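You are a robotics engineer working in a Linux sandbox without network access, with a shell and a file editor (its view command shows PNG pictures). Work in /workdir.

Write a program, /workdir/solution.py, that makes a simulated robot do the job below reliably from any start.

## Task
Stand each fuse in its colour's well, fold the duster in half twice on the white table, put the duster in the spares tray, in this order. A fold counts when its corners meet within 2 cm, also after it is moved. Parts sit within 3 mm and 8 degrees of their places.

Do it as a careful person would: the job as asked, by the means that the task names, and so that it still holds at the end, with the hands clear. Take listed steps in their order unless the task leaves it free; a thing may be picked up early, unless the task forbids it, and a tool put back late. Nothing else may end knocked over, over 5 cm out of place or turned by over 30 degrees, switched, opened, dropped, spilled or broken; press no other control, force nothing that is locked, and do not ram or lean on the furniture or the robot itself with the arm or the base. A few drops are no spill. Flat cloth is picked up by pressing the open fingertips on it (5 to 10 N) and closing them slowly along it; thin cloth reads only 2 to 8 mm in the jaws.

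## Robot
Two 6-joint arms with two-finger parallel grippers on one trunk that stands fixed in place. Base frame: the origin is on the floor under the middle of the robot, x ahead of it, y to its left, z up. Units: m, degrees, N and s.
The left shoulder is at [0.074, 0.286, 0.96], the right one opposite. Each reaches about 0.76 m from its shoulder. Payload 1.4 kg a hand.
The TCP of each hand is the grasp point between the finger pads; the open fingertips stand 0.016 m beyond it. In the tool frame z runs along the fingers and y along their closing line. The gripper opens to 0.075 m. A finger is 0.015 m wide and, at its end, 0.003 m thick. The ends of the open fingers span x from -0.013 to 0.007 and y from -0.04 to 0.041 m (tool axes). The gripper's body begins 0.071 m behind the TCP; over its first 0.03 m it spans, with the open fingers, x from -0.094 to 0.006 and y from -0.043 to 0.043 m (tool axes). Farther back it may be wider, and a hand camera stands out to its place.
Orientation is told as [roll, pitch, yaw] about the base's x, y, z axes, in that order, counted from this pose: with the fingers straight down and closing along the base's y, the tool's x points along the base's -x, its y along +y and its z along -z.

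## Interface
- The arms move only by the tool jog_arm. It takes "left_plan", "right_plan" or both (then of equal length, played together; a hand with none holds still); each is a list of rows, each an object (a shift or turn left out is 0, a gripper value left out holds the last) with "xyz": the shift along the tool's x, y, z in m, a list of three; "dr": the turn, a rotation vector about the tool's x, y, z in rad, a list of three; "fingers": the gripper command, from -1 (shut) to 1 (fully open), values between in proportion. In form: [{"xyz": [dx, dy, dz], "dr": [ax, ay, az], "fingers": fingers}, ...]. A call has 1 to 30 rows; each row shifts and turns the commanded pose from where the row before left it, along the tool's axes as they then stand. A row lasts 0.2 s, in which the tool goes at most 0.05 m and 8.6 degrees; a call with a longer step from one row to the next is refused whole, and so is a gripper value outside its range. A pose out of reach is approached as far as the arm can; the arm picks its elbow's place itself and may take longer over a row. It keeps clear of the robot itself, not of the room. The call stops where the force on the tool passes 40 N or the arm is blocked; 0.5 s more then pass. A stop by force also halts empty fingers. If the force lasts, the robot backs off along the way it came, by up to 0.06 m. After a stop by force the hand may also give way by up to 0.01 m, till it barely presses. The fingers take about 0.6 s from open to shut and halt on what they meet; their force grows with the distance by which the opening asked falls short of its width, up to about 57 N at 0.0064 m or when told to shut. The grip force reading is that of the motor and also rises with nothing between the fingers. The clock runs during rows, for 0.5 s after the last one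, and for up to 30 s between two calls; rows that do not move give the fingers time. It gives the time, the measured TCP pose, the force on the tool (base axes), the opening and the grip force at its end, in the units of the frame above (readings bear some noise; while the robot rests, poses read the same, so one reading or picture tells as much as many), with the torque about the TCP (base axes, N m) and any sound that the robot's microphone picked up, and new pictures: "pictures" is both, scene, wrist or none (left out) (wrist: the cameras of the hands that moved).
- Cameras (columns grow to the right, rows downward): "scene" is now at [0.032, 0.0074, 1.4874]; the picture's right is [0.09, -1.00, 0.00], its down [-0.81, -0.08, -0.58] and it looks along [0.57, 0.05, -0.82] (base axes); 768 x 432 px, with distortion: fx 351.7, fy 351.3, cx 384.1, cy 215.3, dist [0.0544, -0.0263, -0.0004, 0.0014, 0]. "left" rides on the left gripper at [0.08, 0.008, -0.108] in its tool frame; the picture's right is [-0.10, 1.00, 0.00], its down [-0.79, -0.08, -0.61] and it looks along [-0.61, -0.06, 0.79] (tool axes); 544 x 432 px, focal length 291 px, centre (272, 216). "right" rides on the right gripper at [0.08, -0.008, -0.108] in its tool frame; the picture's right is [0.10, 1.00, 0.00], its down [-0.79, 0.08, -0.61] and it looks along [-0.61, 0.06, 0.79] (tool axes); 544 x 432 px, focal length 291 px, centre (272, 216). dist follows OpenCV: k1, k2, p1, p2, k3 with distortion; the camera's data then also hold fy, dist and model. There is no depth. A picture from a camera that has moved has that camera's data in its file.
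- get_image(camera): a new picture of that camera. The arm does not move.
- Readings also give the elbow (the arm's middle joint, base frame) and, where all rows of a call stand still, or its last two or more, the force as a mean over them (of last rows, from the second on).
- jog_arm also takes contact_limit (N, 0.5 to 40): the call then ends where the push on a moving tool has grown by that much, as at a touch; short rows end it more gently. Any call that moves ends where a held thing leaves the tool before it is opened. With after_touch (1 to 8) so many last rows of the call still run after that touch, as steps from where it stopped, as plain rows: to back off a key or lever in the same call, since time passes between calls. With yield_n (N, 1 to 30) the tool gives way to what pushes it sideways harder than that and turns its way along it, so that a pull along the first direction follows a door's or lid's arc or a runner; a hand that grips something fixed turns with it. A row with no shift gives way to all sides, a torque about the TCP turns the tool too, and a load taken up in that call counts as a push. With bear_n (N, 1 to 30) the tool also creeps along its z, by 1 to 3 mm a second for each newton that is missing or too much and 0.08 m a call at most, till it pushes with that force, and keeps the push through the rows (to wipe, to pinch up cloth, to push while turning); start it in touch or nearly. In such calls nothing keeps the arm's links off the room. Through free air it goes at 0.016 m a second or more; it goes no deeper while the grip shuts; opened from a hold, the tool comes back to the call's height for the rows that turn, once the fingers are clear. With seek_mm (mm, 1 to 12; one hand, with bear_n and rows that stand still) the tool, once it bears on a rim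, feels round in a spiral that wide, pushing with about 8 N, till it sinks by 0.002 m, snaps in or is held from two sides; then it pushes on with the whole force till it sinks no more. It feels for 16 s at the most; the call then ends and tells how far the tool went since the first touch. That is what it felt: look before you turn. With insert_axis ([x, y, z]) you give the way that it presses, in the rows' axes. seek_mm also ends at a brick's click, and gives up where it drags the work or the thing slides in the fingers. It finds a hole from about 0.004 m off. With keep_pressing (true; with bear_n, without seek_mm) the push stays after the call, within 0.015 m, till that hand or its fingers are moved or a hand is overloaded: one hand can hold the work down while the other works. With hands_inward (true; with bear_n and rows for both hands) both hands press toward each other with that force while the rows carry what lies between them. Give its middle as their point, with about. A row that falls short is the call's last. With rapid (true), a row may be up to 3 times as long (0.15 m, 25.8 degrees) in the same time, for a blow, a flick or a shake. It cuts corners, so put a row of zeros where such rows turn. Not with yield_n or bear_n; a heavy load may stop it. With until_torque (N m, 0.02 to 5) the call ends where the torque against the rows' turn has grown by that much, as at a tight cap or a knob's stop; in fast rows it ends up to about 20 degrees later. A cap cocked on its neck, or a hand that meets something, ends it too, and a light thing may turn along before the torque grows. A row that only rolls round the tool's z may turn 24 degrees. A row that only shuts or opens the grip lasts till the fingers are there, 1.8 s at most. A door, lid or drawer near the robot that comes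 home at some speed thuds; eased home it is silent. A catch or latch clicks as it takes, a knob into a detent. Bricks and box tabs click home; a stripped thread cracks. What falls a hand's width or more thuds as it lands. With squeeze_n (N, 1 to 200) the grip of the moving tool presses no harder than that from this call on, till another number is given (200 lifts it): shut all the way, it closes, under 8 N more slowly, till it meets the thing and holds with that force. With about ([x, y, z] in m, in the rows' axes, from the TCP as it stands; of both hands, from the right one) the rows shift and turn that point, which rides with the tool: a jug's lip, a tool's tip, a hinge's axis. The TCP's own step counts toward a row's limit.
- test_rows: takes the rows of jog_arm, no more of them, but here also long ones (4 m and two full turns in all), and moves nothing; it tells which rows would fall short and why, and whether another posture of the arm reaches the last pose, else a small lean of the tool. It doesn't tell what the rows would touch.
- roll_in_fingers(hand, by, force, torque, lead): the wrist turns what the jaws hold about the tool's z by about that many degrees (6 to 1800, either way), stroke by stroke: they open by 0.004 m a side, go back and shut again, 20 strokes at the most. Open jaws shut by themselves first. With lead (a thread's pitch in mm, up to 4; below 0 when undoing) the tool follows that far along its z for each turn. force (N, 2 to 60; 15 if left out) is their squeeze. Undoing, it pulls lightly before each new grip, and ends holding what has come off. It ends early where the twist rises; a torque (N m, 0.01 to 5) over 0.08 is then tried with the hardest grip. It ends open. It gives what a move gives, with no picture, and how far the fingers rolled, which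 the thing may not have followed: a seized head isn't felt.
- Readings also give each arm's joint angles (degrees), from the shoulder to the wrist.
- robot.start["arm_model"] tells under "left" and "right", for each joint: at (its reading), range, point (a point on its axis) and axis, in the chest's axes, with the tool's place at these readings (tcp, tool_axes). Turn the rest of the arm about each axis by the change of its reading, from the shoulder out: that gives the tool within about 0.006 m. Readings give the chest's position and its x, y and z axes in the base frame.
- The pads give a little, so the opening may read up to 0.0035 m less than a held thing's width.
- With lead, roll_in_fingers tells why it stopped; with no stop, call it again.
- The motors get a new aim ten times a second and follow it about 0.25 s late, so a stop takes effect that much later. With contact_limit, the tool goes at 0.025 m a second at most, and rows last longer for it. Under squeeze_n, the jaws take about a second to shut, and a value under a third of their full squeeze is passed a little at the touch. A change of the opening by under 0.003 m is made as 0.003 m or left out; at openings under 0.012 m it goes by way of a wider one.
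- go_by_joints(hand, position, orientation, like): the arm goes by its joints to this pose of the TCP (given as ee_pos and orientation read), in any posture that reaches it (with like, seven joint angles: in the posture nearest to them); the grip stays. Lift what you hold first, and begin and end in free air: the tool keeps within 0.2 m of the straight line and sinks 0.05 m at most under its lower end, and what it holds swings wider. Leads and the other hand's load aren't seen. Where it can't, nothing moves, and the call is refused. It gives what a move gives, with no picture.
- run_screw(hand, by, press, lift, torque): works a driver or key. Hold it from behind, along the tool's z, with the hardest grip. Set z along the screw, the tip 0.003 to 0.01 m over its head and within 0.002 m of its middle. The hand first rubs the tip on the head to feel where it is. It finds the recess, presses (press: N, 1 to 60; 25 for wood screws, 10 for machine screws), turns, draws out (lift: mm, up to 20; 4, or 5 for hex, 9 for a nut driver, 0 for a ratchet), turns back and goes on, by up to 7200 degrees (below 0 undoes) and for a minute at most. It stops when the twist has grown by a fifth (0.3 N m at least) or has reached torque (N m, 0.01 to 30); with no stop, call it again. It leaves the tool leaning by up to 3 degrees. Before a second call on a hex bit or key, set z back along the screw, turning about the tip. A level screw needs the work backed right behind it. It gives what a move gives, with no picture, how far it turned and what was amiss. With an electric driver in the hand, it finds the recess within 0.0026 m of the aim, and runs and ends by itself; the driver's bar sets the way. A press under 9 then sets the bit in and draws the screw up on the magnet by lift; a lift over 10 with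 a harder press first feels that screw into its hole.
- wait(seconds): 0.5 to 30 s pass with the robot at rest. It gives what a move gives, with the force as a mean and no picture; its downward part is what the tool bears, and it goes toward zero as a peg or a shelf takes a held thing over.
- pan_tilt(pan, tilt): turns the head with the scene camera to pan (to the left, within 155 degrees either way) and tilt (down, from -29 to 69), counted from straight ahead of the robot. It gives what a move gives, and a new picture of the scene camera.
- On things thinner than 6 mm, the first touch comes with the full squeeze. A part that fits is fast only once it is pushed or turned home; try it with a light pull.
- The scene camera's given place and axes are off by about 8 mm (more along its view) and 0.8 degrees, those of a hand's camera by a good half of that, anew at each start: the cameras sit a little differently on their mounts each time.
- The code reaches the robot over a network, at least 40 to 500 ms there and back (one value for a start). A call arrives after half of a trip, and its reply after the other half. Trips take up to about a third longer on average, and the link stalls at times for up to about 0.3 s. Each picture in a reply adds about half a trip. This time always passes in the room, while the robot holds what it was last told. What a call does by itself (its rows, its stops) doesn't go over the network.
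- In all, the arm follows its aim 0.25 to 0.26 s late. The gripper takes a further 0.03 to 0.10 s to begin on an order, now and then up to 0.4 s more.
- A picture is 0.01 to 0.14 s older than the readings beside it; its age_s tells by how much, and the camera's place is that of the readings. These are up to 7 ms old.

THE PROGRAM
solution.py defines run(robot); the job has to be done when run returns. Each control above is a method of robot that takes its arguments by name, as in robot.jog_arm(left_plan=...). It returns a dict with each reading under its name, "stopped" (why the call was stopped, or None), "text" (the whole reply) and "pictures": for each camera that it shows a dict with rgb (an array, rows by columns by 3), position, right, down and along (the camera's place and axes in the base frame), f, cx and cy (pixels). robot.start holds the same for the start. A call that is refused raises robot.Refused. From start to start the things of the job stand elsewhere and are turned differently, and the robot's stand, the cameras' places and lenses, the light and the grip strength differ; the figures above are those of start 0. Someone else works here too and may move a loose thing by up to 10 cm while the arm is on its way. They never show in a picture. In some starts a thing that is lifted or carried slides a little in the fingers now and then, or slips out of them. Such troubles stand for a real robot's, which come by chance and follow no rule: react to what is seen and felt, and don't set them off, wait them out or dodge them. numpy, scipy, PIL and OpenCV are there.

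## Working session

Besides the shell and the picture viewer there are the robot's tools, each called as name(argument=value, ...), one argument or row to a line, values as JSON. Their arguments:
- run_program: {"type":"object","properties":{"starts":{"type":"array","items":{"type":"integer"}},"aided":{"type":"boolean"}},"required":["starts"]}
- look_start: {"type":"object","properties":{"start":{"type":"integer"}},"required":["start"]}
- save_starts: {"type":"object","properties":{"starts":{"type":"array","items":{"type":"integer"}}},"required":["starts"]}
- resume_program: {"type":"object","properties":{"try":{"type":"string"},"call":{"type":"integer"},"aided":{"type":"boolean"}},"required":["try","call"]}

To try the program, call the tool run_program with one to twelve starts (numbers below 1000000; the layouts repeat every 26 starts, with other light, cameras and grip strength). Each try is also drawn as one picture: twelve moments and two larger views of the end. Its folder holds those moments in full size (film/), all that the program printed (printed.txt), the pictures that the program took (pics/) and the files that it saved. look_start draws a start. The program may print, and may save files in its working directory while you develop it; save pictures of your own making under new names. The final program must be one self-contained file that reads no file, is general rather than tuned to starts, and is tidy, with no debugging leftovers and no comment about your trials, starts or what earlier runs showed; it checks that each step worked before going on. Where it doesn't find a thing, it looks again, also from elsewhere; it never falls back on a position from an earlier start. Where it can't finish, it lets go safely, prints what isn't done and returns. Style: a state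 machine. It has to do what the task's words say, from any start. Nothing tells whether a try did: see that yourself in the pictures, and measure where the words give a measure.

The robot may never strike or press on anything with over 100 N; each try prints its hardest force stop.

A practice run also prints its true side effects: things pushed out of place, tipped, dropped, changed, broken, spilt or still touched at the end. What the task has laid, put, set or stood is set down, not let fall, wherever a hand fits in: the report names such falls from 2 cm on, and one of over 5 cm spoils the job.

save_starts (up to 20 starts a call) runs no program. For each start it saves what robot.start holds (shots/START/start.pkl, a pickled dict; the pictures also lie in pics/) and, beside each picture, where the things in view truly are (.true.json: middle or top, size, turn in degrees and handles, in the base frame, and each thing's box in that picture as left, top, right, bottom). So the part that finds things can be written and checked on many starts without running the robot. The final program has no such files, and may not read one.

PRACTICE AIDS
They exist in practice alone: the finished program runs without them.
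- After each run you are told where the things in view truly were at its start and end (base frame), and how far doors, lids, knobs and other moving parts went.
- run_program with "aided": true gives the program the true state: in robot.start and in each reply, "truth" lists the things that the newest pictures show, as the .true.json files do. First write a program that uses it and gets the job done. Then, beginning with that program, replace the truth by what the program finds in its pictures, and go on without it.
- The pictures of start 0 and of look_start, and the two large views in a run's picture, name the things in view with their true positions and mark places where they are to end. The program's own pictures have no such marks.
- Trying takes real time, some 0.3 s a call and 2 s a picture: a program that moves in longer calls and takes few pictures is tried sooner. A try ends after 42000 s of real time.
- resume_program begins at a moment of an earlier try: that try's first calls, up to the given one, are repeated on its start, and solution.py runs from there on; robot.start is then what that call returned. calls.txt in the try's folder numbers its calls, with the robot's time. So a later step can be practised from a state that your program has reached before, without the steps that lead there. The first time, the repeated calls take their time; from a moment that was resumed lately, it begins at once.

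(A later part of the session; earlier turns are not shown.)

View /tmp/a.png

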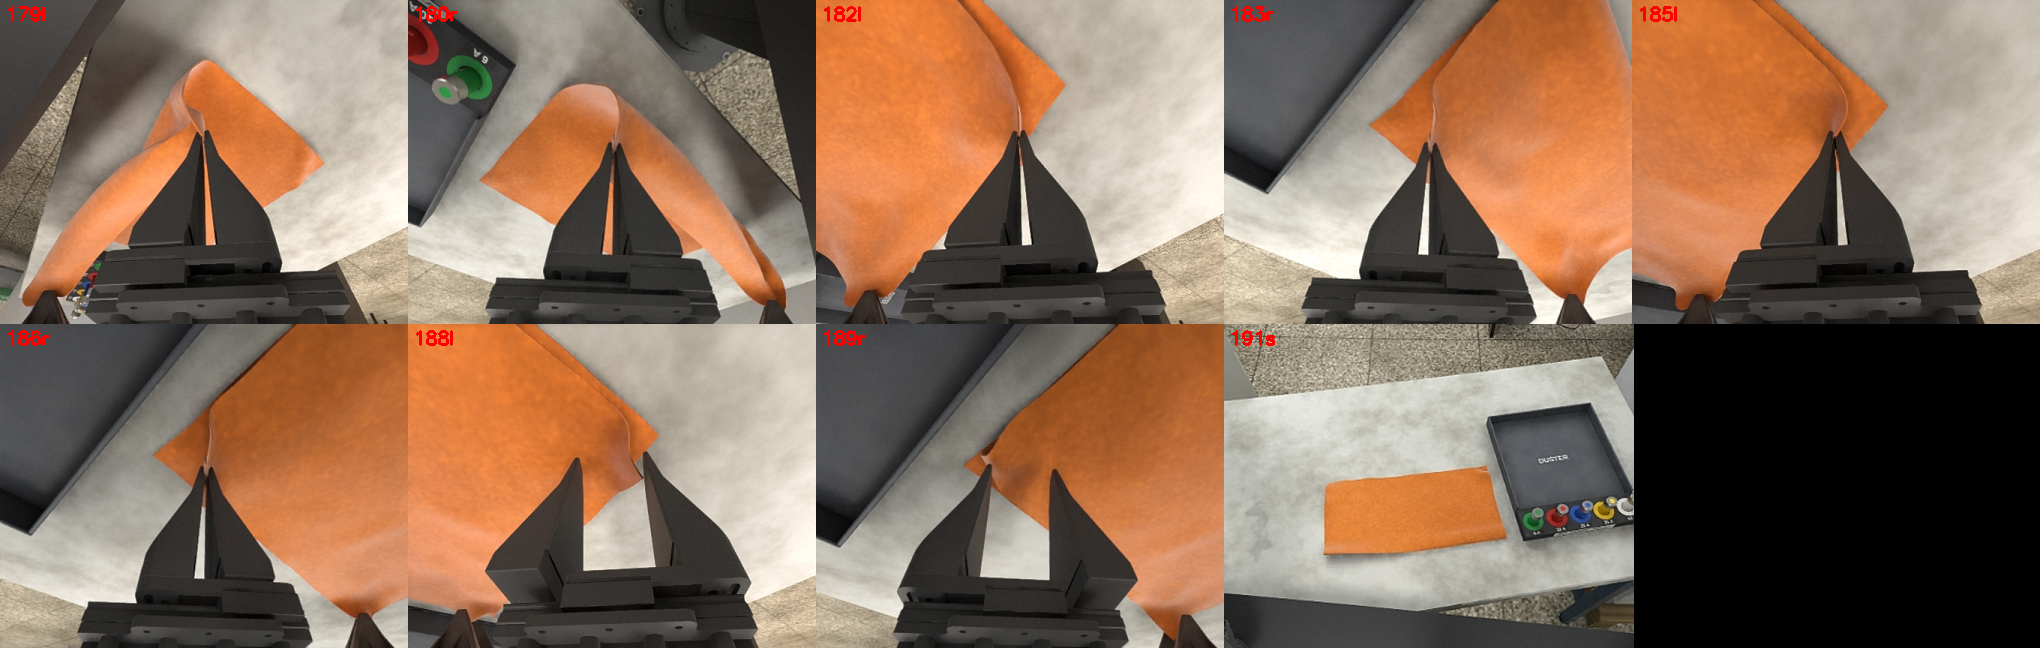

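```bash
cd /workdir && ls && wc -l src/* dev/* && cat src/a_geom.py
```

```text
dev
pics
runs
shots
solution.py
src
start0
   233 src/a_geom.py
   302 src/b_vision.py
   246 src/c_rig.py
    55 src/d_cloth_vision.py
   314 src/e_job.py
     5 src/f_cloth_job.py
     5 src/z_main.py
    36 dev/base0.py
    22 dev/build.py
    83 dev/cal1.py
    38 dev/cal2.py
    26 dev/cal3.py
    59 dev/cal4.py
    11 dev/calls.py
    16 dev/e1.py
     7 dev/e2.py
    15 dev/e3.py
    20 dev/e4.py
    22 dev/e5.py
   128 dev/lib.py
    56 dev/mock.py
    20 dev/mos.py
    39 dev/off.py
     4 dev/show.sh
    23 dev/t1.py
    10 dev/t2.py
    31 dev/t3.py
     9 dev/t4.py
    20 dev/t5.py
     5 dev/t6.py
    27 dev/t7.py
     7 dev/t8.py
    19 dev/t_held.py
    58 dev/wrap.py
    70 dev/x0.py
    23 dev/x1.py
    19 dev/x2.py
    33 dev/x3.py
    45 dev/x4.py
    37 dev/x5.py
    27 dev/x6.py
  2225 total
"""Stand the fuses in their wells, fold the duster twice and lay it in the spares tray.

The job is a state machine (class Job, at the end). Both arms and all three cameras are first
calibrated against the coloured rings of the wells, so that everything afterwards is measured
and commanded in one frame, which is the base frame as far as it can be told.
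"""
import collections
import copy
import itertools

import cv2
import numpy as np
from scipy import ndimage
from scipy.spatial.transform import Rotation

HANDS = ('left', 'right')
COLOURS = ('green', 'red', 'blue', 'yellow', 'white')
UP = np.array([0.0, 0.0, 1.0])

# The robot (m).
ARM_BASE = {'left': np.array([0.06, 0.3, 0.96]), 'right': np.array([0.06, -0.3, 0.96])}
SHOULDER_OFFSET, UPPER_ARM, FOREARM, WRIST_LINK = 0.02, 0.264, 0.2523, 0.0735
ELBOW_STRAIGHT = 13.76                        # the elbow's reading when the arm is straight
WRIST_IN_TOOL = np.array([-0.044, 0.0, -0.167])
CAMERA_IN_TOOL = np.array([0.08, 0.0, -0.108])
FINGER_END = 0.016                            # from the TCP to the fingertips
OPEN_APEXES = np.array([[0.0046, -0.0398, 0.0158], [0.0046, 0.0398, 0.0158]])  # as the camera sees
FULL_OPENING = 0.075
STAND_FRONT, STAND_TOP = 0.175, 0.92          # the plate that carries the arms

# The things (m).
FUSE_LENGTH, FUSE_CAP, FUSE_BEVEL = 0.058, 0.014, 0.0003
FUSE_RADIUS, FUSE_BODY, FUSE_DOT = 0.011, 0.0108, 0.005     # radii of caps, body and coloured dot
RING_RADIUS, WELL_RADIUS, WELL_PITCH = 0.0211, 0.012, 0.051
WELL_TOP, WELL_FLOOR = 0.0222, 0.004          # over the table
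TRAY_FRONT, TRAY_BACK, TRAY_HALF_WIDTH, TRAY_HEIGHT = -0.033, 0.287, 0.128, 0.03  # from the wells
TRAY_BAY = 0.158                              # from the wells to the middle of the duster's bay


class Trouble(Exception):
    """A step that cannot be finished."""


# ---------------------------------------------------------------------------------- geometry

def unit(v):
    v = np.asarray(v, float)
    return v / max(np.linalg.norm(v), 1e-12)


def flat(v):
    return np.asarray(v, float) * [1, 1, 0]


def gap(a, b):
    """The level distance between two points."""
    return float(np.linalg.norm(flat(a) - flat(b)))


def at_level(p, z):
    return np.array([p[0], p[1], z])


def toward(degrees):
    return np.array([np.cos(np.radians(degrees)), np.sin(np.radians(degrees)), 0.0])


def heading(v):
    return float(np.degrees(np.arctan2(v[1], v[0])))


def wrapped(degrees, period=360):
    return (degrees + period / 2) % period - period / 2


def turn(vector):
    return Rotation.from_rotvec(vector).as_matrix()


def turn_between(start, end):
    """The rotation vector, in base axes, that takes one set of axes to another."""
    return Rotation.from_matrix(end @ start.T).as_rotvec()


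def axes_of(roll, pitch, yaw):
    return Rotation.from_euler('xyz', [roll, pitch, yaw], degrees=True).as_matrix() * [-1, 1, -1]


def tool(yaw, lean=0.0, bearing=None):
    """Tool axes, fingers down and turned by yaw, then leaned to point toward the bearing."""
    bearing = yaw if bearing is None else bearing
    return turn(-np.radians(lean) * toward(bearing + 90)) @ axes_of(0, 0, yaw)


def posture(hand, position, axes):
    """Joint angles (degrees), joint axes and points on them for a TCP pose."""
    wrist = position + axes @ WRIST_IN_TOOL
    out = unit(flat(wrist - ARM_BASE[hand]))
    side = np.cross(UP, out)
    link = unit(axes[:, 2] - side * (axes[:, 2] @ side))
    shoulder = ARM_BASE[hand] + SHOULDER_OFFSET * out
    knuckle = wrist - WRIST_LINK * link
    span = knuckle - shoulder
    cosine = (span @ span - UPPER_ARM ** 2 - FOREARM ** 2) / (2 * UPPER_ARM * FOREARM)
    bend = np.arccos(np.clip(cosine, -1, 1))
    lift = np.arctan2(span @ out, span[2]) - np.arctan2(FOREARM * np.sin(bend),
                                                       UPPER_ARM + FOREARM * np.cos(bend))
    elbow = shoulder + UPPER_ARM * (np.sin(lift) * out + np.cos(lift) * UP)
    pitch = np.arctan2(link @ out, link[2]) % (2 * np.pi) - lift - bend
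    across = np.cross(side, link)
    roll = np.arctan2(np.cross(across, axes[:, 0]) @ axes[:, 2], across @ axes[:, 0])
    angles = np.degrees([np.arctan2(out[1], out[0]), lift, bend, pitch,
                         np.arcsin(axes[:, 2] @ side), roll])
    angles[2:4] += [ELBOW_STRAIGHT, -ELBOW_STRAIGHT]
    return (angles, np.array([UP, side, side, side, -across, axes[:, 2]]),
            np.array([ARM_BASE[hand], shoulder, elbow, knuckle, wrist, wrist]))


def reachable(hand, position, axes, elbow=38):
    """Whether the arm takes this pose with its joints off their ends, and clear of its stand."""
    q = posture(hand, position, axes)[0]
    if not (q[1] < 110 and elbow < q[2] < 166 and abs(q[3]) < 83 and abs(q[4]) < 75
            and abs(q[5]) < 112):
        return False
    body = [CAMERA_IN_TOOL] + [[x, y, -0.085] for x in (-0.075, -0.01) for y in (-0.04, 0.04)]
    points = position + np.array(body) @ axes.T
    return bool(np.all((points[:, 0] > STAND_FRONT + 0.03) | (points[:, 2] > STAND_TOP + 0.03)))


def least_lean(hand, position, yaw, bearing=None, first=0, last=80):
    """The most upright tool axes with which the hand gets there, or None."""
    for lean in range(first, last + 1, 2):
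        if reachable(hand, position, tool(yaw, lean, bearing)):
            return tool(yaw, lean, bearing)
    return None


class View:
    """A picture with its camera's pose and lens."""

    def __init__(self, picture):
        self.rgb, self.edges = picture['rgb'], None
        self.position = np.array(picture['position'], float)
        u, _, vt = np.linalg.svd(np.array([picture[k] for k in ('right', 'down', 'along')]).T)
        self.axes = u @ vt
        self.focal = np.array([picture['f'], picture.get('fy', picture['f'])])
        self.centre = np.array([picture['cx'], picture['cy']]) - 0.5
        self.dist = np.array(picture.get('dist', np.zeros(5)), float)

    def moved(self, shift, rotation, pivot=None):
        pivot = self.position if pivot is None else pivot
        other, matrix = copy.copy(self), turn(rotation)
        other.position = pivot + shift + matrix @ (self.position - pivot)
        other.axes = matrix @ self.axes
        return other

    def distorted(self, n):
        k1, k2, p1, p2, k3 = self.dist
        x, y = n[..., 0], n[..., 1]
        r2 = np.minimum(x * x + y * y, 2.0)
        gain = 1 + r2 * (k1 + r2 * (k2 + r2 * k3))
        return np.stack([x * gain + 2 * p1 * x * y + p2 * (r2 + 2 * x * x),
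                         y * gain + 2 * p2 * x * y + p1 * (r2 + 2 * y * y)], -1)

    def project(self, points):
        local = (np.asarray(points) - self.position) @ self.axes
        n = local[..., :2] / np.maximum(local[..., 2:], 1e-3)
        return (self.distorted(n) if self.dist.any() else n) * self.focal + self.centre

    def rays(self, pixels):
        n = seen = (np.asarray(pixels, float) - self.centre) / self.focal
        for _ in range(5 if self.dist.any() else 0):
            n = n + seen - self.distorted(n)
        return np.concatenate([n, np.ones_like(n[..., :1])], -1) @ self.axes.T

    def on_level(self, pixels, z):
        rays = self.rays(pixels)
        return self.position + rays * (z - self.position[2]) / np.minimum(rays[..., 2:], -1e-3)

    def shows(self, points, margin=0):
        pixels, size = self.project(points), np.array(self.rgb.shape[1::-1])
        return np.all((pixels >= margin) & (pixels <= size - 1 - margin), -1)

    def sample(self, points, image=None):
        """The picture's values (or those of an image of its size) at some points in space."""
        pixels = self.project(points).astype(np.float32)
        grid = pixels.reshape(1, -1, 2) if pixels.ndim < 3 else pixels
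        values = cv2.remap(self.rgb if image is None else image, grid, None, cv2.INTER_LINEAR,
                           borderMode=cv2.BORDER_REPLICATE)
        return values.reshape(pixels.shape[:-1] + values.shape[2:])


class Plan:
    """A level grid of points, onto which pictures are laid to be seen from straight above."""

    def __init__(self, middle, half, cell):
        self.cell, self.origin = cell, np.asarray(middle, float) - [half, half, 0]
        steps = np.arange(int(round(2 * half / cell)) + 1)
        self.points = self.point(np.stack(np.meshgrid(steps, steps), -1))

    def point(self, cells):
        cells = np.asarray(cells, float)
        return self.origin + self.cell * np.concatenate([cells, 0 * cells[..., :1]], -1)

    def cells(self, points):
        return (np.asarray(points) - self.origin)[..., :2] / self.cell


class Tray:
    """The spares tray, placed by its middle well; its depth runs away from the wells."""

    def __init__(self, origin, yaw, order):
        self.origin, self.yaw, self.order = np.asarray(origin, float), float(yaw), list(order)
        self.table = self.origin[2] - WELL_TOP

    def point(self, depth, left, height=0.0):
        return (self.origin + depth * toward(self.yaw) + left * toward(self.yaw + 90)
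                + (height - WELL_TOP) * UP)

    def local(self, points):
        offset = np.asarray(points) - self.origin
        return offset @ toward(self.yaw), offset @ toward(self.yaw + 90)

    def well(self, colour):
        return self.point(0, WELL_PITCH * (2 - self.order.index(colour)), WELL_TOP)

    def clearance(self, points):
        """How far points lie outside the tray's outline (below zero: inside)."""
        depth, left = self.local(points)
        return np.maximum(np.maximum(TRAY_FRONT - depth, depth - TRAY_BACK),
                          np.abs(left) - TRAY_HALF_WIDTH)
```

```bash
cd /workdir && cat src/c_rig.py
```

```text
# ------------------------------------------------------------------------------------ the robot

class ArmModel:
    """Where a hand and its camera truly are, given what the motors read.

    The errors are the six joints' offsets, and the camera's shift and turn on its mount."""
    SPREAD = np.array([0.012] * 3 + [0.03, 0.03, 0.035] + [0.004] * 3 + [0.006] * 3)
    SAG = np.array([0, 0.018, 0.022, 0.03, 0, 0])     # rad per kg m of load on a joint

    def __init__(self, hand, errors=np.zeros(12)):
        self.hand, self.errors = hand, errors

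    def levers(self, position, axes):
        """What each joint's turn does to the tool, and how far each joint sags."""
        _, joints, points = posture(self.hand, position, axes)
        masses = ((0.9, points[2], 2), (0.7, points[3], 3), (0.9, points[4] + 0.06 * axes[:, 2], 6))
        load = sum(mass * (np.cross(place - points, -UP) * joints).sum(1) * (np.arange(6) < after)
                   for mass, place, after in masses)
        return np.cross(joints, position - points), joints, self.SAG * load

    def correction(self, levers):
        shifts, turns, sag = levers
        return (self.errors[:6] + sag) @ shifts, (self.errors[:6] + sag) @ turns

    def true_pose(self, position, axes):
        shift, rotation = self.correction(self.levers(position, axes))
        return position + shift, turn(rotation) @ axes

    def reading_for(self, position, axes):
        reading = position, axes
        for _ in range(2):
            shift, rotation = self.correction(self.levers(*reading))
            reading = position - shift, turn(-rotation) @ axes
        return reading

    def mounted(self, view, axes):
        return view.moved(axes @ self.errors[6:9], axes @ self.errors[9:])

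    def true_view(self, view, position, axes, levers=None):
        levers = self.levers(position, axes) if levers is None else levers
        return self.mounted(view, axes).moved(*self.correction(levers), position)


def calibrate(shots, tips, scene, tray):
    """Fit both arms' errors, the scene camera's and the tray's place to views of the rings.

    shots: (hand, view, TCP as read, axes as read, rings); tips: for each hand, one of its shots
    with the pixels of its open fingertips; scene: (view, rings). Gives the arms' models, the
    scene camera's errors, the tray, and the misfit that is left in the worst view, in pixels."""
    spread = np.concatenate([ArmModel.SPREAD, ArmModel.SPREAD, [0.008] * 3, [0.012] * 3,
                             [0.1, 0.1, 0.1, 10]])
    levers = [ArmModel(hand).levers(position, axes) for hand, _, position, axes, _ in shots]

    def unpack(x):
        return ({'left': ArmModel('left', x[:12]), 'right': ArmModel('right', x[12:24])}, x[24:30],
                Tray(tray.origin + x[30:33], tray.yaw + x[33], tray.order))

    def misfits(x):
        models, head, placed = unpack(x)
        parts = [ring_misfit(models[hand].true_view(view, position, axes, lever), rings, placed)
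                 for (hand, view, position, axes, rings), lever in zip(shots, levers)]
        parts.append(ring_misfit(scene[0].moved(head[:3], head[3:]), scene[1], placed))
        for hand, (view, position, axes, pixels) in tips.items():
            seen = models[hand].mounted(view, axes).project(position + OPEN_APEXES @ axes.T)
            parts.append(3 * (seen - pixels).ravel())
        return parts

    x = np.zeros(len(spread))
    for scale, rounds in ((100, 3), (8, 2), (1.5, 4)):
        x = robust_fit(lambda x: np.concatenate([*misfits(x), x / spread]), x, spread, scale, rounds)
    return *unpack(x), max(np.abs(part).mean() for part in misfits(x)[:len(shots)])


class Rig:
    """The robot, moved and read in the calibrated frame.

    Friction holds each joint back from its command by up to its play. The rig keeps count of this
    slack and takes it up wherever a joint has to turn round."""
    PLAY = np.radians([0.2, 0.75, 0.58, 0.6, 0.35, 0.35])

    def __init__(self, robot):
        self.robot, self.reply = robot, robot.start
        self.models = {hand: ArmModel(hand) for hand in HANDS}
        self.head_errors = np.zeros(6)
        self.aim = {hand: (self.reading(hand), np.zeros(6)) for hand in HANDS}

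    def reading(self, hand):
        return np.array(self.reply[hand + '_ee_pos']), axes_of(*self.reply[hand + '_orientation'])

    def pose(self, hand):
        return self.models[hand].true_pose(*self.reading(hand))

    def opening(self, hand):
        return self.reply[hand + '_grip_width']

    def picture(self, camera):
        """A new picture, with the camera's place as the robot tells it."""
        reply = self.robot.get_image(camera=camera)
        self.reply = {**self.reply, **reply}
        return View(reply['pictures'][camera])

    def look(self, camera):
        view = self.picture(camera)
        if camera == 'scene':
            return view.moved(self.head_errors[:3], self.head_errors[3:])
        return self.models[camera].true_view(view, *self.reading(camera))

    def jog(self, plans, **options):
        """Play rows; tells whether all of them ran."""
        for first in range(0, len(next(iter(plans.values()))), 30):
            rows = {hand + '_plan': plan[first:first + 30] for hand, plan in plans.items()}
            self.reply = self.robot.jog_arm(**rows, **options)
            cut = bool(self.reply['stopped']) or 'out of reach' in self.reply['text']
            if cut or 'bear_n' in options:
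                self.aim.update({hand: (self.reading(hand), np.zeros(6)) for hand in plans})
            if cut:
                return False
        return True

    def rows(self, hand, poses):
        """The rows that lead a hand through poses (as read), from the first of them on."""
        angles = np.radians([posture(hand, *pose)[0] for pose in poses])
        aim, slack = self.aim[hand]
        slack = np.clip(slack + np.radians(posture(hand, *aim)[0]) - angles[0], -self.PLAY, self.PLAY)
        rows, sent = [], None
        for pose, change in zip(poses, np.diff(angles, axis=0, prepend=angles[:1])):
            slack = np.clip(slack + np.clip(8 * change, -self.PLAY, self.PLAY), -self.PLAY, self.PLAY)
            command = jointed(hand, *pose, slack)
            if sent:
                rows.append({'xyz': ((command[0] - sent[0]) @ sent[1]).tolist(),
                             'dr': (turn_between(sent[1], command[1]) @ sent[1]).tolist()})
            sent = command
        self.aim[hand] = poses[-1], slack
        return rows

    def move(self, routes, step=0.034, opening=None, onward=False, **options):
        """Lead hands through poses, leg by leg together; tells whether they got through.

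        A move starts from where a hand is, which takes out what it missed by; or, onward, from
        where it was last sent, which keeps the pull or push that it has."""
        paths = {hand: [self.aim[hand][0] if onward else self.reading(hand)] for hand in routes}
        for leg in zip(*routes.values()):
            ways = {}
            for hand, pose in zip(routes, leg):
                start, goal = paths[hand][-1], self.models[hand].reading_for(*pose)
                ways[hand] = start, goal[0] - start[0], turn_between(start[1], goal[1])
            count = 1 + int(max(max(np.linalg.norm(shift) / step, np.linalg.norm(rotation) / 0.11)
                                for _, shift, rotation in ways.values()))
            for hand, (start, shift, rotation) in ways.items():
                paths[hand] += [(start[0] + share * shift, turn(share * rotation) @ start[1])
                                for share in np.arange(1, count + 1) / count]
        plans = {hand: self.rows(hand, path) for hand, path in paths.items()}
        if opening is not None:
            for plan in plans.values():
                plan[0]['fingers'] = fingers(opening)
        return self.jog(plans, **options)

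    def shift(self, hand, by, **options):
        position, axes = self.pose(hand)
        return self.move({hand: [(position + by, axes)]}, **options)

    def arrive(self, goals, within=0.002, passes=3):
        """Lower hands onto poses; tells whether they are now that near.

        Every joint comes from the side that it would go on from, so that a hand stays true
        further down. A hand that misses comes again, with the miss taken off."""
        for _ in range(passes):
            routes = {}
            for hand, goal in goals.items():
                shifts, turns, _ = self.models[hand].levers(*goal)
                rates = np.linalg.solve(np.hstack([shifts, turns]).T, [*-UP, 0, 0, 0])
                routes[hand] = [jointed(hand, *goal, np.where(rates < -0.1, 2, -2) * self.PLAY), goal]
            if not self.move(routes, step=0.006):
                return False
            misses = {hand: self.pose(hand)[0] - goal[0] for hand, goal in goals.items()}
            note('   arrive', {hand: 1e3 * miss for hand, miss in misses.items()},
                 [np.degrees(turn_between(self.pose(h)[1], goals[h][1])).round(1) for h in goals])
            goals = {hand: goal for hand, goal in goals.items()
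                     if np.linalg.norm(misses[hand] * [1, 1, 0.4]) > within
                     or np.linalg.norm(turn_between(self.pose(hand)[1], goal[1])) > 0.02}
            if not goals:
                return True
        return False

    def route(self, hand, position, axes, level):
        """Poses that lead up to a level, across, and down to a pose, all within reach."""
        start, first = self.pose(hand)
        rotation = turn_between(first, axes)
        count = 1 + int(max(gap(start, position) / 0.06, np.linalg.norm(rotation) / 0.3))
        way = []
        for share in np.linspace(0, 1, count + 1):
            point = start + share * (position - start)
            way.append(within_reach(hand, at_level(point, max(point[2], level)),
                                    turn(share * rotation) @ first))
        if start[2] > level - 0.01:
            way.pop(0)
        if position[2] >= level:
            way.pop()
        return way + [(position, axes)]

    def travel(self, goals, level, **options):
        """Take hands to poses through free air, no lower on the way than a level."""
        routes = {hand: self.route(hand, *goal, level) for hand, goal in goals.items()}
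        legs = max(len(route) for route in routes.values())
        return self.move({hand: route + route[-1:] * (legs - len(route))
                          for hand, route in routes.items()}, **options)

    def grip(self, hands, opening, **options):
        self.jog({hand: [{'fingers': fingers(opening)}] for hand in hands}, **options)


def jointed(hand, position, axes, changes):
    """A pose after small changes (rad) of the joints."""
    _, joints, points = posture(hand, position, axes)
    return position + changes @ np.cross(joints, position - points), turn(changes @ joints) @ axes


def fingers(opening):
    return float(np.clip(2 * opening / FULL_OPENING - 1, -1, 1))


def within_reach(hand, position, axes):
    """This pose, or else the nearest one within reach that is leaned outward or lies higher."""
    side = np.cross(unit(flat(position - ARM_BASE[hand])), UP)
    options = sorted(itertools.product(range(0, 61, 4), (0, 0.02, 0.04, 0.06, 0.08)),
                     key=lambda option: option[0] + 300 * option[1])
    for lean, rise in options:
        pose = position + rise * UP, turn(np.radians(lean) * side) @ axes
        if reachable(hand, *pose, elbow=30):
            return pose
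    return position, axes


def viewpoint(hand, target, axes, distance, lowest, slant=17):
    """A pose, near these axes, whose camera sees a target at a slant (degrees) to the fingers."""
    sight = CAMERA_IN_TOOL + distance * toward(90 + slant)[[0, 2, 1]]
    side = np.cross(unit(flat(target - ARM_BASE[hand])), UP)
    for lean in sorted(range(-12, 70, 3), key=abs):
        leaned = turn(np.radians(lean) * side) @ axes
        position = target - leaned @ sight
        position[2] = max(position[2], lowest)
        if reachable(hand, position, leaned):
            return position, leaned
    return None
```

```bash
cd /workdir && cat src/e_job.py src/f_cloth_job.py src/z_main.py src/d_cloth_vision.py
```

```text
# ------------------------------------------------------------------------------------- the job

PARKED = {'left': np.array([0.27, 0.46, 0.96]), 'right': np.array([0.27, -0.48, 0.96])}
# Views of the wells for calibrating: yaw, lean to the left, distance, slant.
RING_VIEWS = {'right': ((0, 0, 0.28, 17), (55, 0, 0.24, 17), (95, 0, 0.25, 17), (-55, 0, 0.24, 17),
                        (0, 16, 0.24, 17), (0, -16, 0.24, 17)),
              'left': ((-60, 0, 0.42, 24), (-110, 0, 0.34, 24), (-70, 0, 0.30, 20), (-15, 0, 0.34, 24))}
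FUSE_OPENING = 0.042


def fuse_hold(fuse, axes):
    """The TCP for gripping a standing fuse: as deep as its well lets the fingers go."""
    return fuse.top - 0.017 * UP - axes @ [-0.004, 0.0, -0.001]


class Job:
    """The state machine. Each state is a method that does a step and returns the next state."""

    def __init__(self, robot):
        self.rig, self.tries = Rig(robot), collections.Counter()
        self.tray = None
        self.loose, self.seated = {}, set()
        self.fuse = self.grasp = self.held = None
        self.to_do = ['stand the fuses in their wells', 'fold the duster twice',
                      'put the duster in the tray']

    def run(self, state):
        while state:
            try:
                state = state()
            except (Trouble, self.rig.robot.Refused) as trouble:
                print('Stopped:', trouble)
                state = None if state == self.give_up else self.give_up
        print('Not done: ' + '; '.join(self.to_do) if self.to_do else 'The job is done.')

    def attempt(self, what, limit):
        self.tries[what] += 1
        if self.tries[what] > limit:
            raise Trouble(f'could not {what}')
        return self.tries[what]

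    def level(self, height):
        return self.tray.table + height

    def park(self, hands=HANDS):
        away = {hand: (PARKED[hand], tool(0)) for hand in hands
                if np.linalg.norm(self.rig.pose(hand)[0] - PARKED[hand]) > 0.03}
        if away:
            self.rig.travel(away, self.level(0.14) if self.tray else PARKED['left'][2] - 0.02)

    def give_up(self):
        """Set down what the hands hold, let go and draw back."""
        for hand in HANDS:
            if self.tray and 0.001 < self.rig.opening(hand) < 0.025:
                position, axes = self.rig.pose(hand)
                self.rig.move({hand: [(at_level(position, self.level(0.02)), axes)]}, contact_limit=4)
            self.rig.grip([hand], FUSE_OPENING)
        self.park()

    # -------------------------------------------------------------------------- calibration

    def find_tray(self):
        attempt = self.attempt('find the tray', 6)
        self.tray = None
        self.park()
        self.rig.grip(HANDS, FULL_OPENING)
        if attempt > 1:
            pan, tilt = self.rig.robot.start['head pan, tilt']
            self.rig.robot.pan_tilt(pan=pan + (-12, 6, -25)[attempt % 3],
                                    tilt=min(tilt + (4, -6)[attempt % 2], 68))
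        view = self.rig.picture('scene')
        self.tray = tray_from_rings(view, find_rings(view))
        return self.calibrate if self.tray else self.find_tray

    def calibrate(self):
        rig, shots, tips, whole = self.rig, [], {}, None
        scene = rig.picture('scene')
        for hand in ('right', 'left'):
            for yaw, lean, distance, slant in RING_VIEWS[hand]:
                pose = viewpoint(hand, self.tray.origin, tool(yaw, lean, 90), distance,
                                 self.level(0.13), slant)
                if pose:
                    rig.travel({hand: pose}, self.level(0.13))
                    view = rig.picture(hand)
                    rings = find_rings(view, self.tray)
                    shots.append((hand, view, *rig.reading(hand), rings))
                    if len(rings) == len(COLOURS):
                        whole = whole or tray_from_rings(view, rings)
            self.park([hand])
            view, (position, axes) = rig.picture(hand), rig.reading(hand)
            ground = np.max([view.rgb] + [shot[1].rgb for shot in shots if shot[0] == hand], 0)
            pixels = fingertip_pixels(ground, view.project(position + OPEN_APEXES @ axes.T))
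            if pixels is not None:
                tips[hand] = view, position, axes, pixels
        if whole is None or len(tips) < 2:
            return self.find_tray
        models, head_errors, tray, misfit = calibrate(
            [shot for shot in shots if shot[4]], tips, (scene, find_rings(scene, whole)), whole)
        note('calibrated', misfit, [len(shot[4]) for shot in shots], tray.origin, tray.yaw)
        if misfit > 2:
            return self.find_tray
        rig.models, rig.head_errors, self.tray = models, head_errors, tray
        return self.survey_fuses

    # -------------------------------------------------------------------------------- fuses

    def seat(self, colour):
        """A fuse as it stands in its well."""
        well = self.tray.well(colour)
        return Fuse(colour, at_level(well, self.level(WELL_FLOOR + FUSE_LENGTH / 2)), UP, well[2])

    def is_seated(self, view, colour):
        seat = self.seat(colour)
        seen = seat.fitted(view, 0.003 * np.eye(3)[:2], reaches=(3, 2))
        hole = view.sample(self.tray.well(colour) + circle(0.5 * WELL_RADIUS, 8)[0])
        if colour_name(hole):
            note('seated?', colour, colour_name(hole), seen.support(view), gap(seen.middle, seat.middle))
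        return (colour_name(hole) == colour and seen.support(view) > 0.2
                and gap(seen.middle, seat.middle) < 0.005)

    def note_fuses(self, view, middle, half):
        """Take note of the loose fuses that stand round about a place; tells their colours."""
        found = {}
        for support, fuse in standing_fuses(view, at_level(middle, self.level(FUSE_LENGTH)), half):
            if (support > 0.38 and fuse.colour not in self.seated
                    and self.tray.clearance(fuse.middle) > 0.004):
                found.setdefault(fuse.colour, fuse)
        self.loose.update(found)
        return set(found)

    def survey_fuses(self):
        """See from the head which fuses are in their wells and where the others are."""
        self.park()
        view = self.rig.look('scene')
        self.tray = locate_tray(view, self.tray) or self.tray
        self.seated = {colour for colour in COLOURS if self.is_seated(view, colour)}
        self.loose = {}
        if len(self.seated) == len(COLOURS):
            self.to_do.remove('stand the fuses in their wells')
            return self.survey_duster
        self.note_fuses(view, self.tray.point(0, 0.05), 0.36)
        note('survey', self.seated, {c: f.middle for c, f in self.loose.items()})
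        return self.choose_fuse if len(self.loose) + len(self.seated) == len(COLOURS) \
            else self.search_fuses

    def search_fuses(self):
        """Look for the fuses that the head doesn't see with the right hand's camera."""
        self.attempt('find all the fuses', 12)
        for depth, left in ((-0.1, 0.0), (-0.1, -0.14), (-0.1, 0.16), (0.05, 0.22), (0.05, -0.16)):
            target = self.tray.point(depth, left)
            poses = [viewpoint('right', target, tool(yaw), 0.28, self.level(0.13), 20)
                     for yaw in (0, 45, -45, 80)]
            if any(poses) and len(self.loose) + len(self.seated) < len(COLOURS):
                self.rig.travel({'right': next(filter(None, poses))}, self.level(0.13))
                view = self.rig.look('right')
                self.seated |= {colour for colour in COLOURS if self.is_seated(view, colour)}
                self.note_fuses(view, target, 0.25)
        return self.choose_fuse if self.loose else self.survey_fuses

    def obstacles(self, colour):
        """The middles of the fuses other than this one."""
        others = [fuse for c, fuse in self.loose.items() if c != colour]
        return np.array([fuse.middle for fuse in others + [self.seat(c) for c in self.seated]]
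                        ).reshape(-1, 3)

    def plan_grasp(self, fuse):
        """The cost, and the tool axes for picking a fuse up and for standing it in its well."""
        others = self.obstacles(fuse.colour)

        def cost(fuse, yaw, lean, opening):
            axes = tool(yaw, lean)
            position, top = fuse_hold(fuse, axes), fuse.top
            if not (reachable('right', position, axes) and reachable('right', position + 0.06 * UP, axes)):
                return np.inf
            ahead, aside = (others - top) @ toward(yaw), np.abs((others - top) @ toward(yaw + 90))
            room = np.hypot(np.maximum(np.abs(ahead - 0.008) - 0.02, 0),
                            np.maximum(aside - opening / 2 - 0.012, 0)) - FUSE_RADIUS
            return 6000 * max(0, 0.012 - room.min(initial=1)) + 0.1 * abs(yaw - 10)

        best = np.inf, None, None
        for lean in range(0, 37, 4):
            picks = {yaw: cost(fuse, yaw, lean, FUSE_OPENING) for yaw in range(-90, 121, 10)}
            puts = {yaw: cost(self.seat(fuse.colour), yaw, lean, 0.034) + 0.2 * abs(yaw - self.tray.yaw)
                    for yaw in range(-60, 91, 10)}
            pick, put = min(picks, key=picks.get), min(puts, key=puts.get)
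            if picks[pick] + puts[put] + lean < best[0]:
                best = picks[pick] + puts[put] + lean, tool(pick, lean), tool(put, lean)
        return best

    def choose_fuse(self):
        costs = {colour: self.plan_grasp(fuse)[0] + 200 * self.tray.clearance(fuse.middle)
                 + 40 * self.tries[f'pick up the {colour} fuse'] for colour, fuse in self.loose.items()}
        self.fuse = self.loose[min(costs, key=costs.get)]
        return self.approach_fuse

    def approach_fuse(self):
        """Hover over the fuse and see it from close by, till it is where the hand goes down."""
        rig, colour = self.rig, self.fuse.colour
        self.attempt(f'pick up the {colour} fuse', 10)
        cost, *self.grasp = self.plan_grasp(self.fuse)
        if cost == np.inf:
            raise Trouble(f'the {colour} fuse is out of reach')
        hover = fuse_hold(self.fuse, self.grasp[0]) + 0.06 * UP, self.grasp[0]
        rig.travel({'right': hover}, self.level(0.11), opening=FUSE_OPENING)
        view = rig.look('right')
        if colour not in self.note_fuses(view, self.fuse.middle, 0.13):
            return self.survey_fuses
        moved, self.fuse = gap(self.fuse.middle, self.loose[colour].middle), self.loose[colour]
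        note('fuse', colour, self.fuse.middle, 'moved', moved)
        return self.approach_fuse if moved > 0.012 else self.grasp_fuse

    def grasp_fuse(self):
        rig, axes = self.rig, self.grasp[0]
        position = fuse_hold(self.fuse, axes)
        rig.arrive({'right': (position + 0.04 * UP, axes)})
        if rig.move({'right': [(position, axes)]}, step=0.01, onward=True, contact_limit=8):
            rig.jog({'right': [{'fingers': fingers(2 * FUSE_RADIUS + 0.005)}, {'fingers': -1}]})
            if self.holds_fuse():
                position, axes = rig.pose('right')
                note('grasped', (self.fuse.top - position) @ axes, rig.opening('right'))
                self.held = Fuse(self.fuse.colour, (self.fuse.middle - position) @ axes * [1, 0, 1],
                                 axes[2] * [1, 0, 1])
                return self.carry_fuse
        return self.withdraw

    def holds_fuse(self):
        return abs(self.rig.opening('right') - 2 * FUSE_RADIUS + 0.001) < 0.004

    def withdraw(self):
        """Open the fingers and rise straight up, clear of the fuses."""
        self.rig.grip(['right'], 0.034 if self.rig.opening('right') < 0.03 else FUSE_OPENING)
        position, axes = self.rig.pose('right')
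        self.rig.move({'right': [(at_level(position, max(position[2] + 0.05, self.level(0.1))), axes)]},
                      step=0.015)
        return self.survey_fuses

    def in_hand(self):
        """The held fuse, in the base frame."""
        position, axes = self.rig.pose('right')
        return Fuse(self.held.colour, position + axes @ self.held.middle, axes @ self.held.axis)

    def upright_at(self, foot, axes):
        """The pose, near these axes, that holds the fuse upright with its foot at a point."""
        axes = turn(np.cross(axes @ self.held.axis, UP)) @ axes
        return foot - axes @ self.held.foot, axes

    def carry_fuse(self):
        """Take the fuse to its well: low where the way is free, else over the other fuses."""
        start, well = self.fuse.foot, self.tray.well(self.fuse.colour)
        others = self.obstacles(self.fuse.colour)

        def free(way):
            points = np.concatenate([np.linspace(a, b, 20) for a, b in zip(way, way[1:])])
            return np.linalg.norm(flat(points[:, None] - others), axis=2).min(initial=1) > 0.038

        ways = [[start, well]] + [[start, well - depth * toward(self.tray.yaw), well]
                                  for depth in (0.05, 0.09, -0.05)]
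        way = next(filter(free, ways), None)
        points = np.concatenate([np.linspace(a, b, 2 + int(gap(a, b) / 0.012))[1:]
                                 for a, b in itertools.pairwise([start] + (way or ways[0]))])
        depth, _ = self.tray.local(points)
        ground = np.where(depth > 0.01, TRAY_HEIGHT, WELL_TOP)
        ground = np.clip(ground + 0.02 - self.tray.clearance(points), 0, ground) if way else FUSE_LENGTH + 0.004
        points[:, 2] = self.level(ground + 0.012)
        rotation = turn_between(*self.grasp)
        route = [within_reach('right', *self.upright_at(point, turn(share * rotation) @ self.grasp[0]))
                 for point, share in zip(points, np.linspace(0, 1, len(points)))]
        route.append(self.upright_at(well + 0.012 * UP, self.grasp[1]))
        self.rig.move({'right': route}, step=0.02)
        return self.aim_fuse if self.holds_fuse() else self.withdraw

    def aim_fuse(self):
        """See how the fuse sits in the fingers, and where its well is."""
        self.attempt(f'get the {self.fuse.colour} fuse into its well', 8)
        view, expected = self.rig.look('right'), self.in_hand()
        position, axes = self.rig.pose('right')
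        seen = held_fuse(view, expected, axes)
        note('in hand', seen.support(view), (seen.foot - expected.foot) @ axes,
             np.degrees(np.cross(expected.axis, seen.axis)) @ axes)
        if seen.support(view) > 0.3:
            self.held = Fuse(seen.colour, (seen.middle - position) @ axes, seen.axis @ axes)
        tray = locate_tray(view, self.tray)
        if tray is None:
            self.rig.shift('right', 0.06 * UP)
            tray = locate_tray(self.rig.look('scene'), self.tray)
            if tray is None:
                return self.aim_fuse
        moved, self.tray = gap(tray.well(seen.colour), self.tray.well(seen.colour)), tray
        note('tray moved', moved)
        if moved < 0.012:
            return self.insert_fuse
        self.fuse = self.in_hand()
        self.grasp[0] = self.rig.pose('right')[1]
        return self.carry_fuse

    def insert_fuse(self):
        rig, colour = self.rig, self.fuse.colour
        well = self.tray.well(colour)
        floor = at_level(well, self.level(WELL_FLOOR))
        rig.arrive({'right': self.upright_at(well + 0.004 * UP, self.grasp[1])}, 0.0007, 4)
        rig.move({'right': [self.upright_at(floor - 0.003 * UP, self.grasp[1])]}, step=0.006, onward=True)
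        note('  lowered', 1e3 * (self.in_hand().foot - floor), rig.reply['right_wrist_force'])
        if not self.holds_fuse():
            return self.withdraw
        if 0.003 < self.in_hand().foot[2] - floor[2] < 0.013:
            rig.move({'right': [self.upright_at(floor - 0.016 * UP, self.grasp[1])]}, step=0.006,
                     onward=True)
            note('  pushed', 1e3 * (self.in_hand().foot - floor), rig.reply['right_wrist_force'])
        if self.in_hand().foot[2] > floor[2] + 0.008:
            rig.move({'right': [self.upright_at(well + 0.012 * UP, self.grasp[1])]}, step=0.012,
                     onward=True)
            return self.aim_fuse
        return self.withdraw


    # ------------------------------------------------------------------------------- duster

    def survey_duster(self):
        return None


def run(robot):
    job = Job(robot)
    job.run(job.find_tray)


# ------------------------------------------------------------------------------------ the duster

class Corner:
    """A square corner of the duster's outline: its tip, the way that it points, and how plain it is."""

    def __init__(self, tip, bearing, plainness=1.0):
        self.tip, self.bearing, self.plainness = np.asarray(tip, float), float(bearing), plainness

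    def inside(self, depth):
        return self.tip - depth * toward(self.bearing)


class Outline:
    """The duster as one picture shows it, laid onto a level plane."""

    def __init__(self, view, middle, half=0.45, cell=0.0015):
        self.plan = Plan(middle, half, cell)
        self.rgb, self.seen = view.sample(self.plan.points), view.shows(self.plan.points, 2)
        red, green, blue = np.moveaxis(view.rgb.astype(np.float32), 2, 0)
        orange = ndimage.binary_dilation(colour_masks(view.rgb)['orange'] & (blue < 0.7 * red))
        warmth = view.sample(self.plan.points, (red - blue) * orange) * self.seen
        plain = cv2.dilate(warmth, np.ones((7, 7), np.uint8))
        labels, count = ndimage.label((warmth > 0.5 * plain) & (warmth > 25))
        sizes = np.bincount(labels.ravel(), minlength=2)[1:]
        self.mask = ndimage.binary_fill_holes(labels == 1 + sizes.argmax())
        self.area = self.mask.sum() * cell ** 2
        rims = cv2.findContours(self.mask.astype(np.uint8), cv2.RETR_EXTERNAL, cv2.CHAIN_APPROX_NONE)[0]
        self.rim = self.plan.point(rims[0][:, 0]) if rims else np.zeros((0, 3))

    def corners(self, side=0.03):
        """The places where two straight edges of this length meet squarely, the plainest first."""
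        count, found = int(side / self.plan.cell), []
        if len(self.rim) < 6 * count:
            return found
        before, after = np.roll(self.rim, count, 0) - self.rim, np.roll(self.rim, -count, 0) - self.rim
        bend = np.arctan2(np.cross(before, after)[:, 2], (before * after).sum(1)) % (2 * np.pi)
        for index in np.nonzero((bend == ndimage.minimum_filter1d(bend, count, mode='wrap'))
                                & (bend < 2.2))[0]:
            lines = []
            for way in (-1, 1):
                points = self.rim[(index + way * np.arange(3, count + 1)) % len(self.rim), :2]
                _, spread, axes = np.linalg.svd(points - points.mean(0), full_matrices=False)
                along = axes[0] * np.sign(axes[0] @ (points[-1] - points[0]))
                lines.append((points.mean(0), along, spread[1] / np.sqrt(len(points))))
            (first, one, rough), (second, other, rougher) = lines
            angle = np.degrees(np.arccos(np.clip(one @ other, -1, 1)))
            if abs(angle - 90) < 35:
                tip = first + one * np.linalg.solve(np.array([one, -other]).T, second - first)[0]
                tip = at_level(tip, self.rim[0, 2])
                misfit = np.array([(angle - 90) / 20, rough / 0.0012, rougher / 0.0012,
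                                   gap(tip, self.rim[index]) / 0.006])
                found.append(Corner(tip, heading(-one - other), np.exp(-0.5 * misfit @ misfit)))
        return sorted(found, key=lambda corner: -corner.plainness)
```

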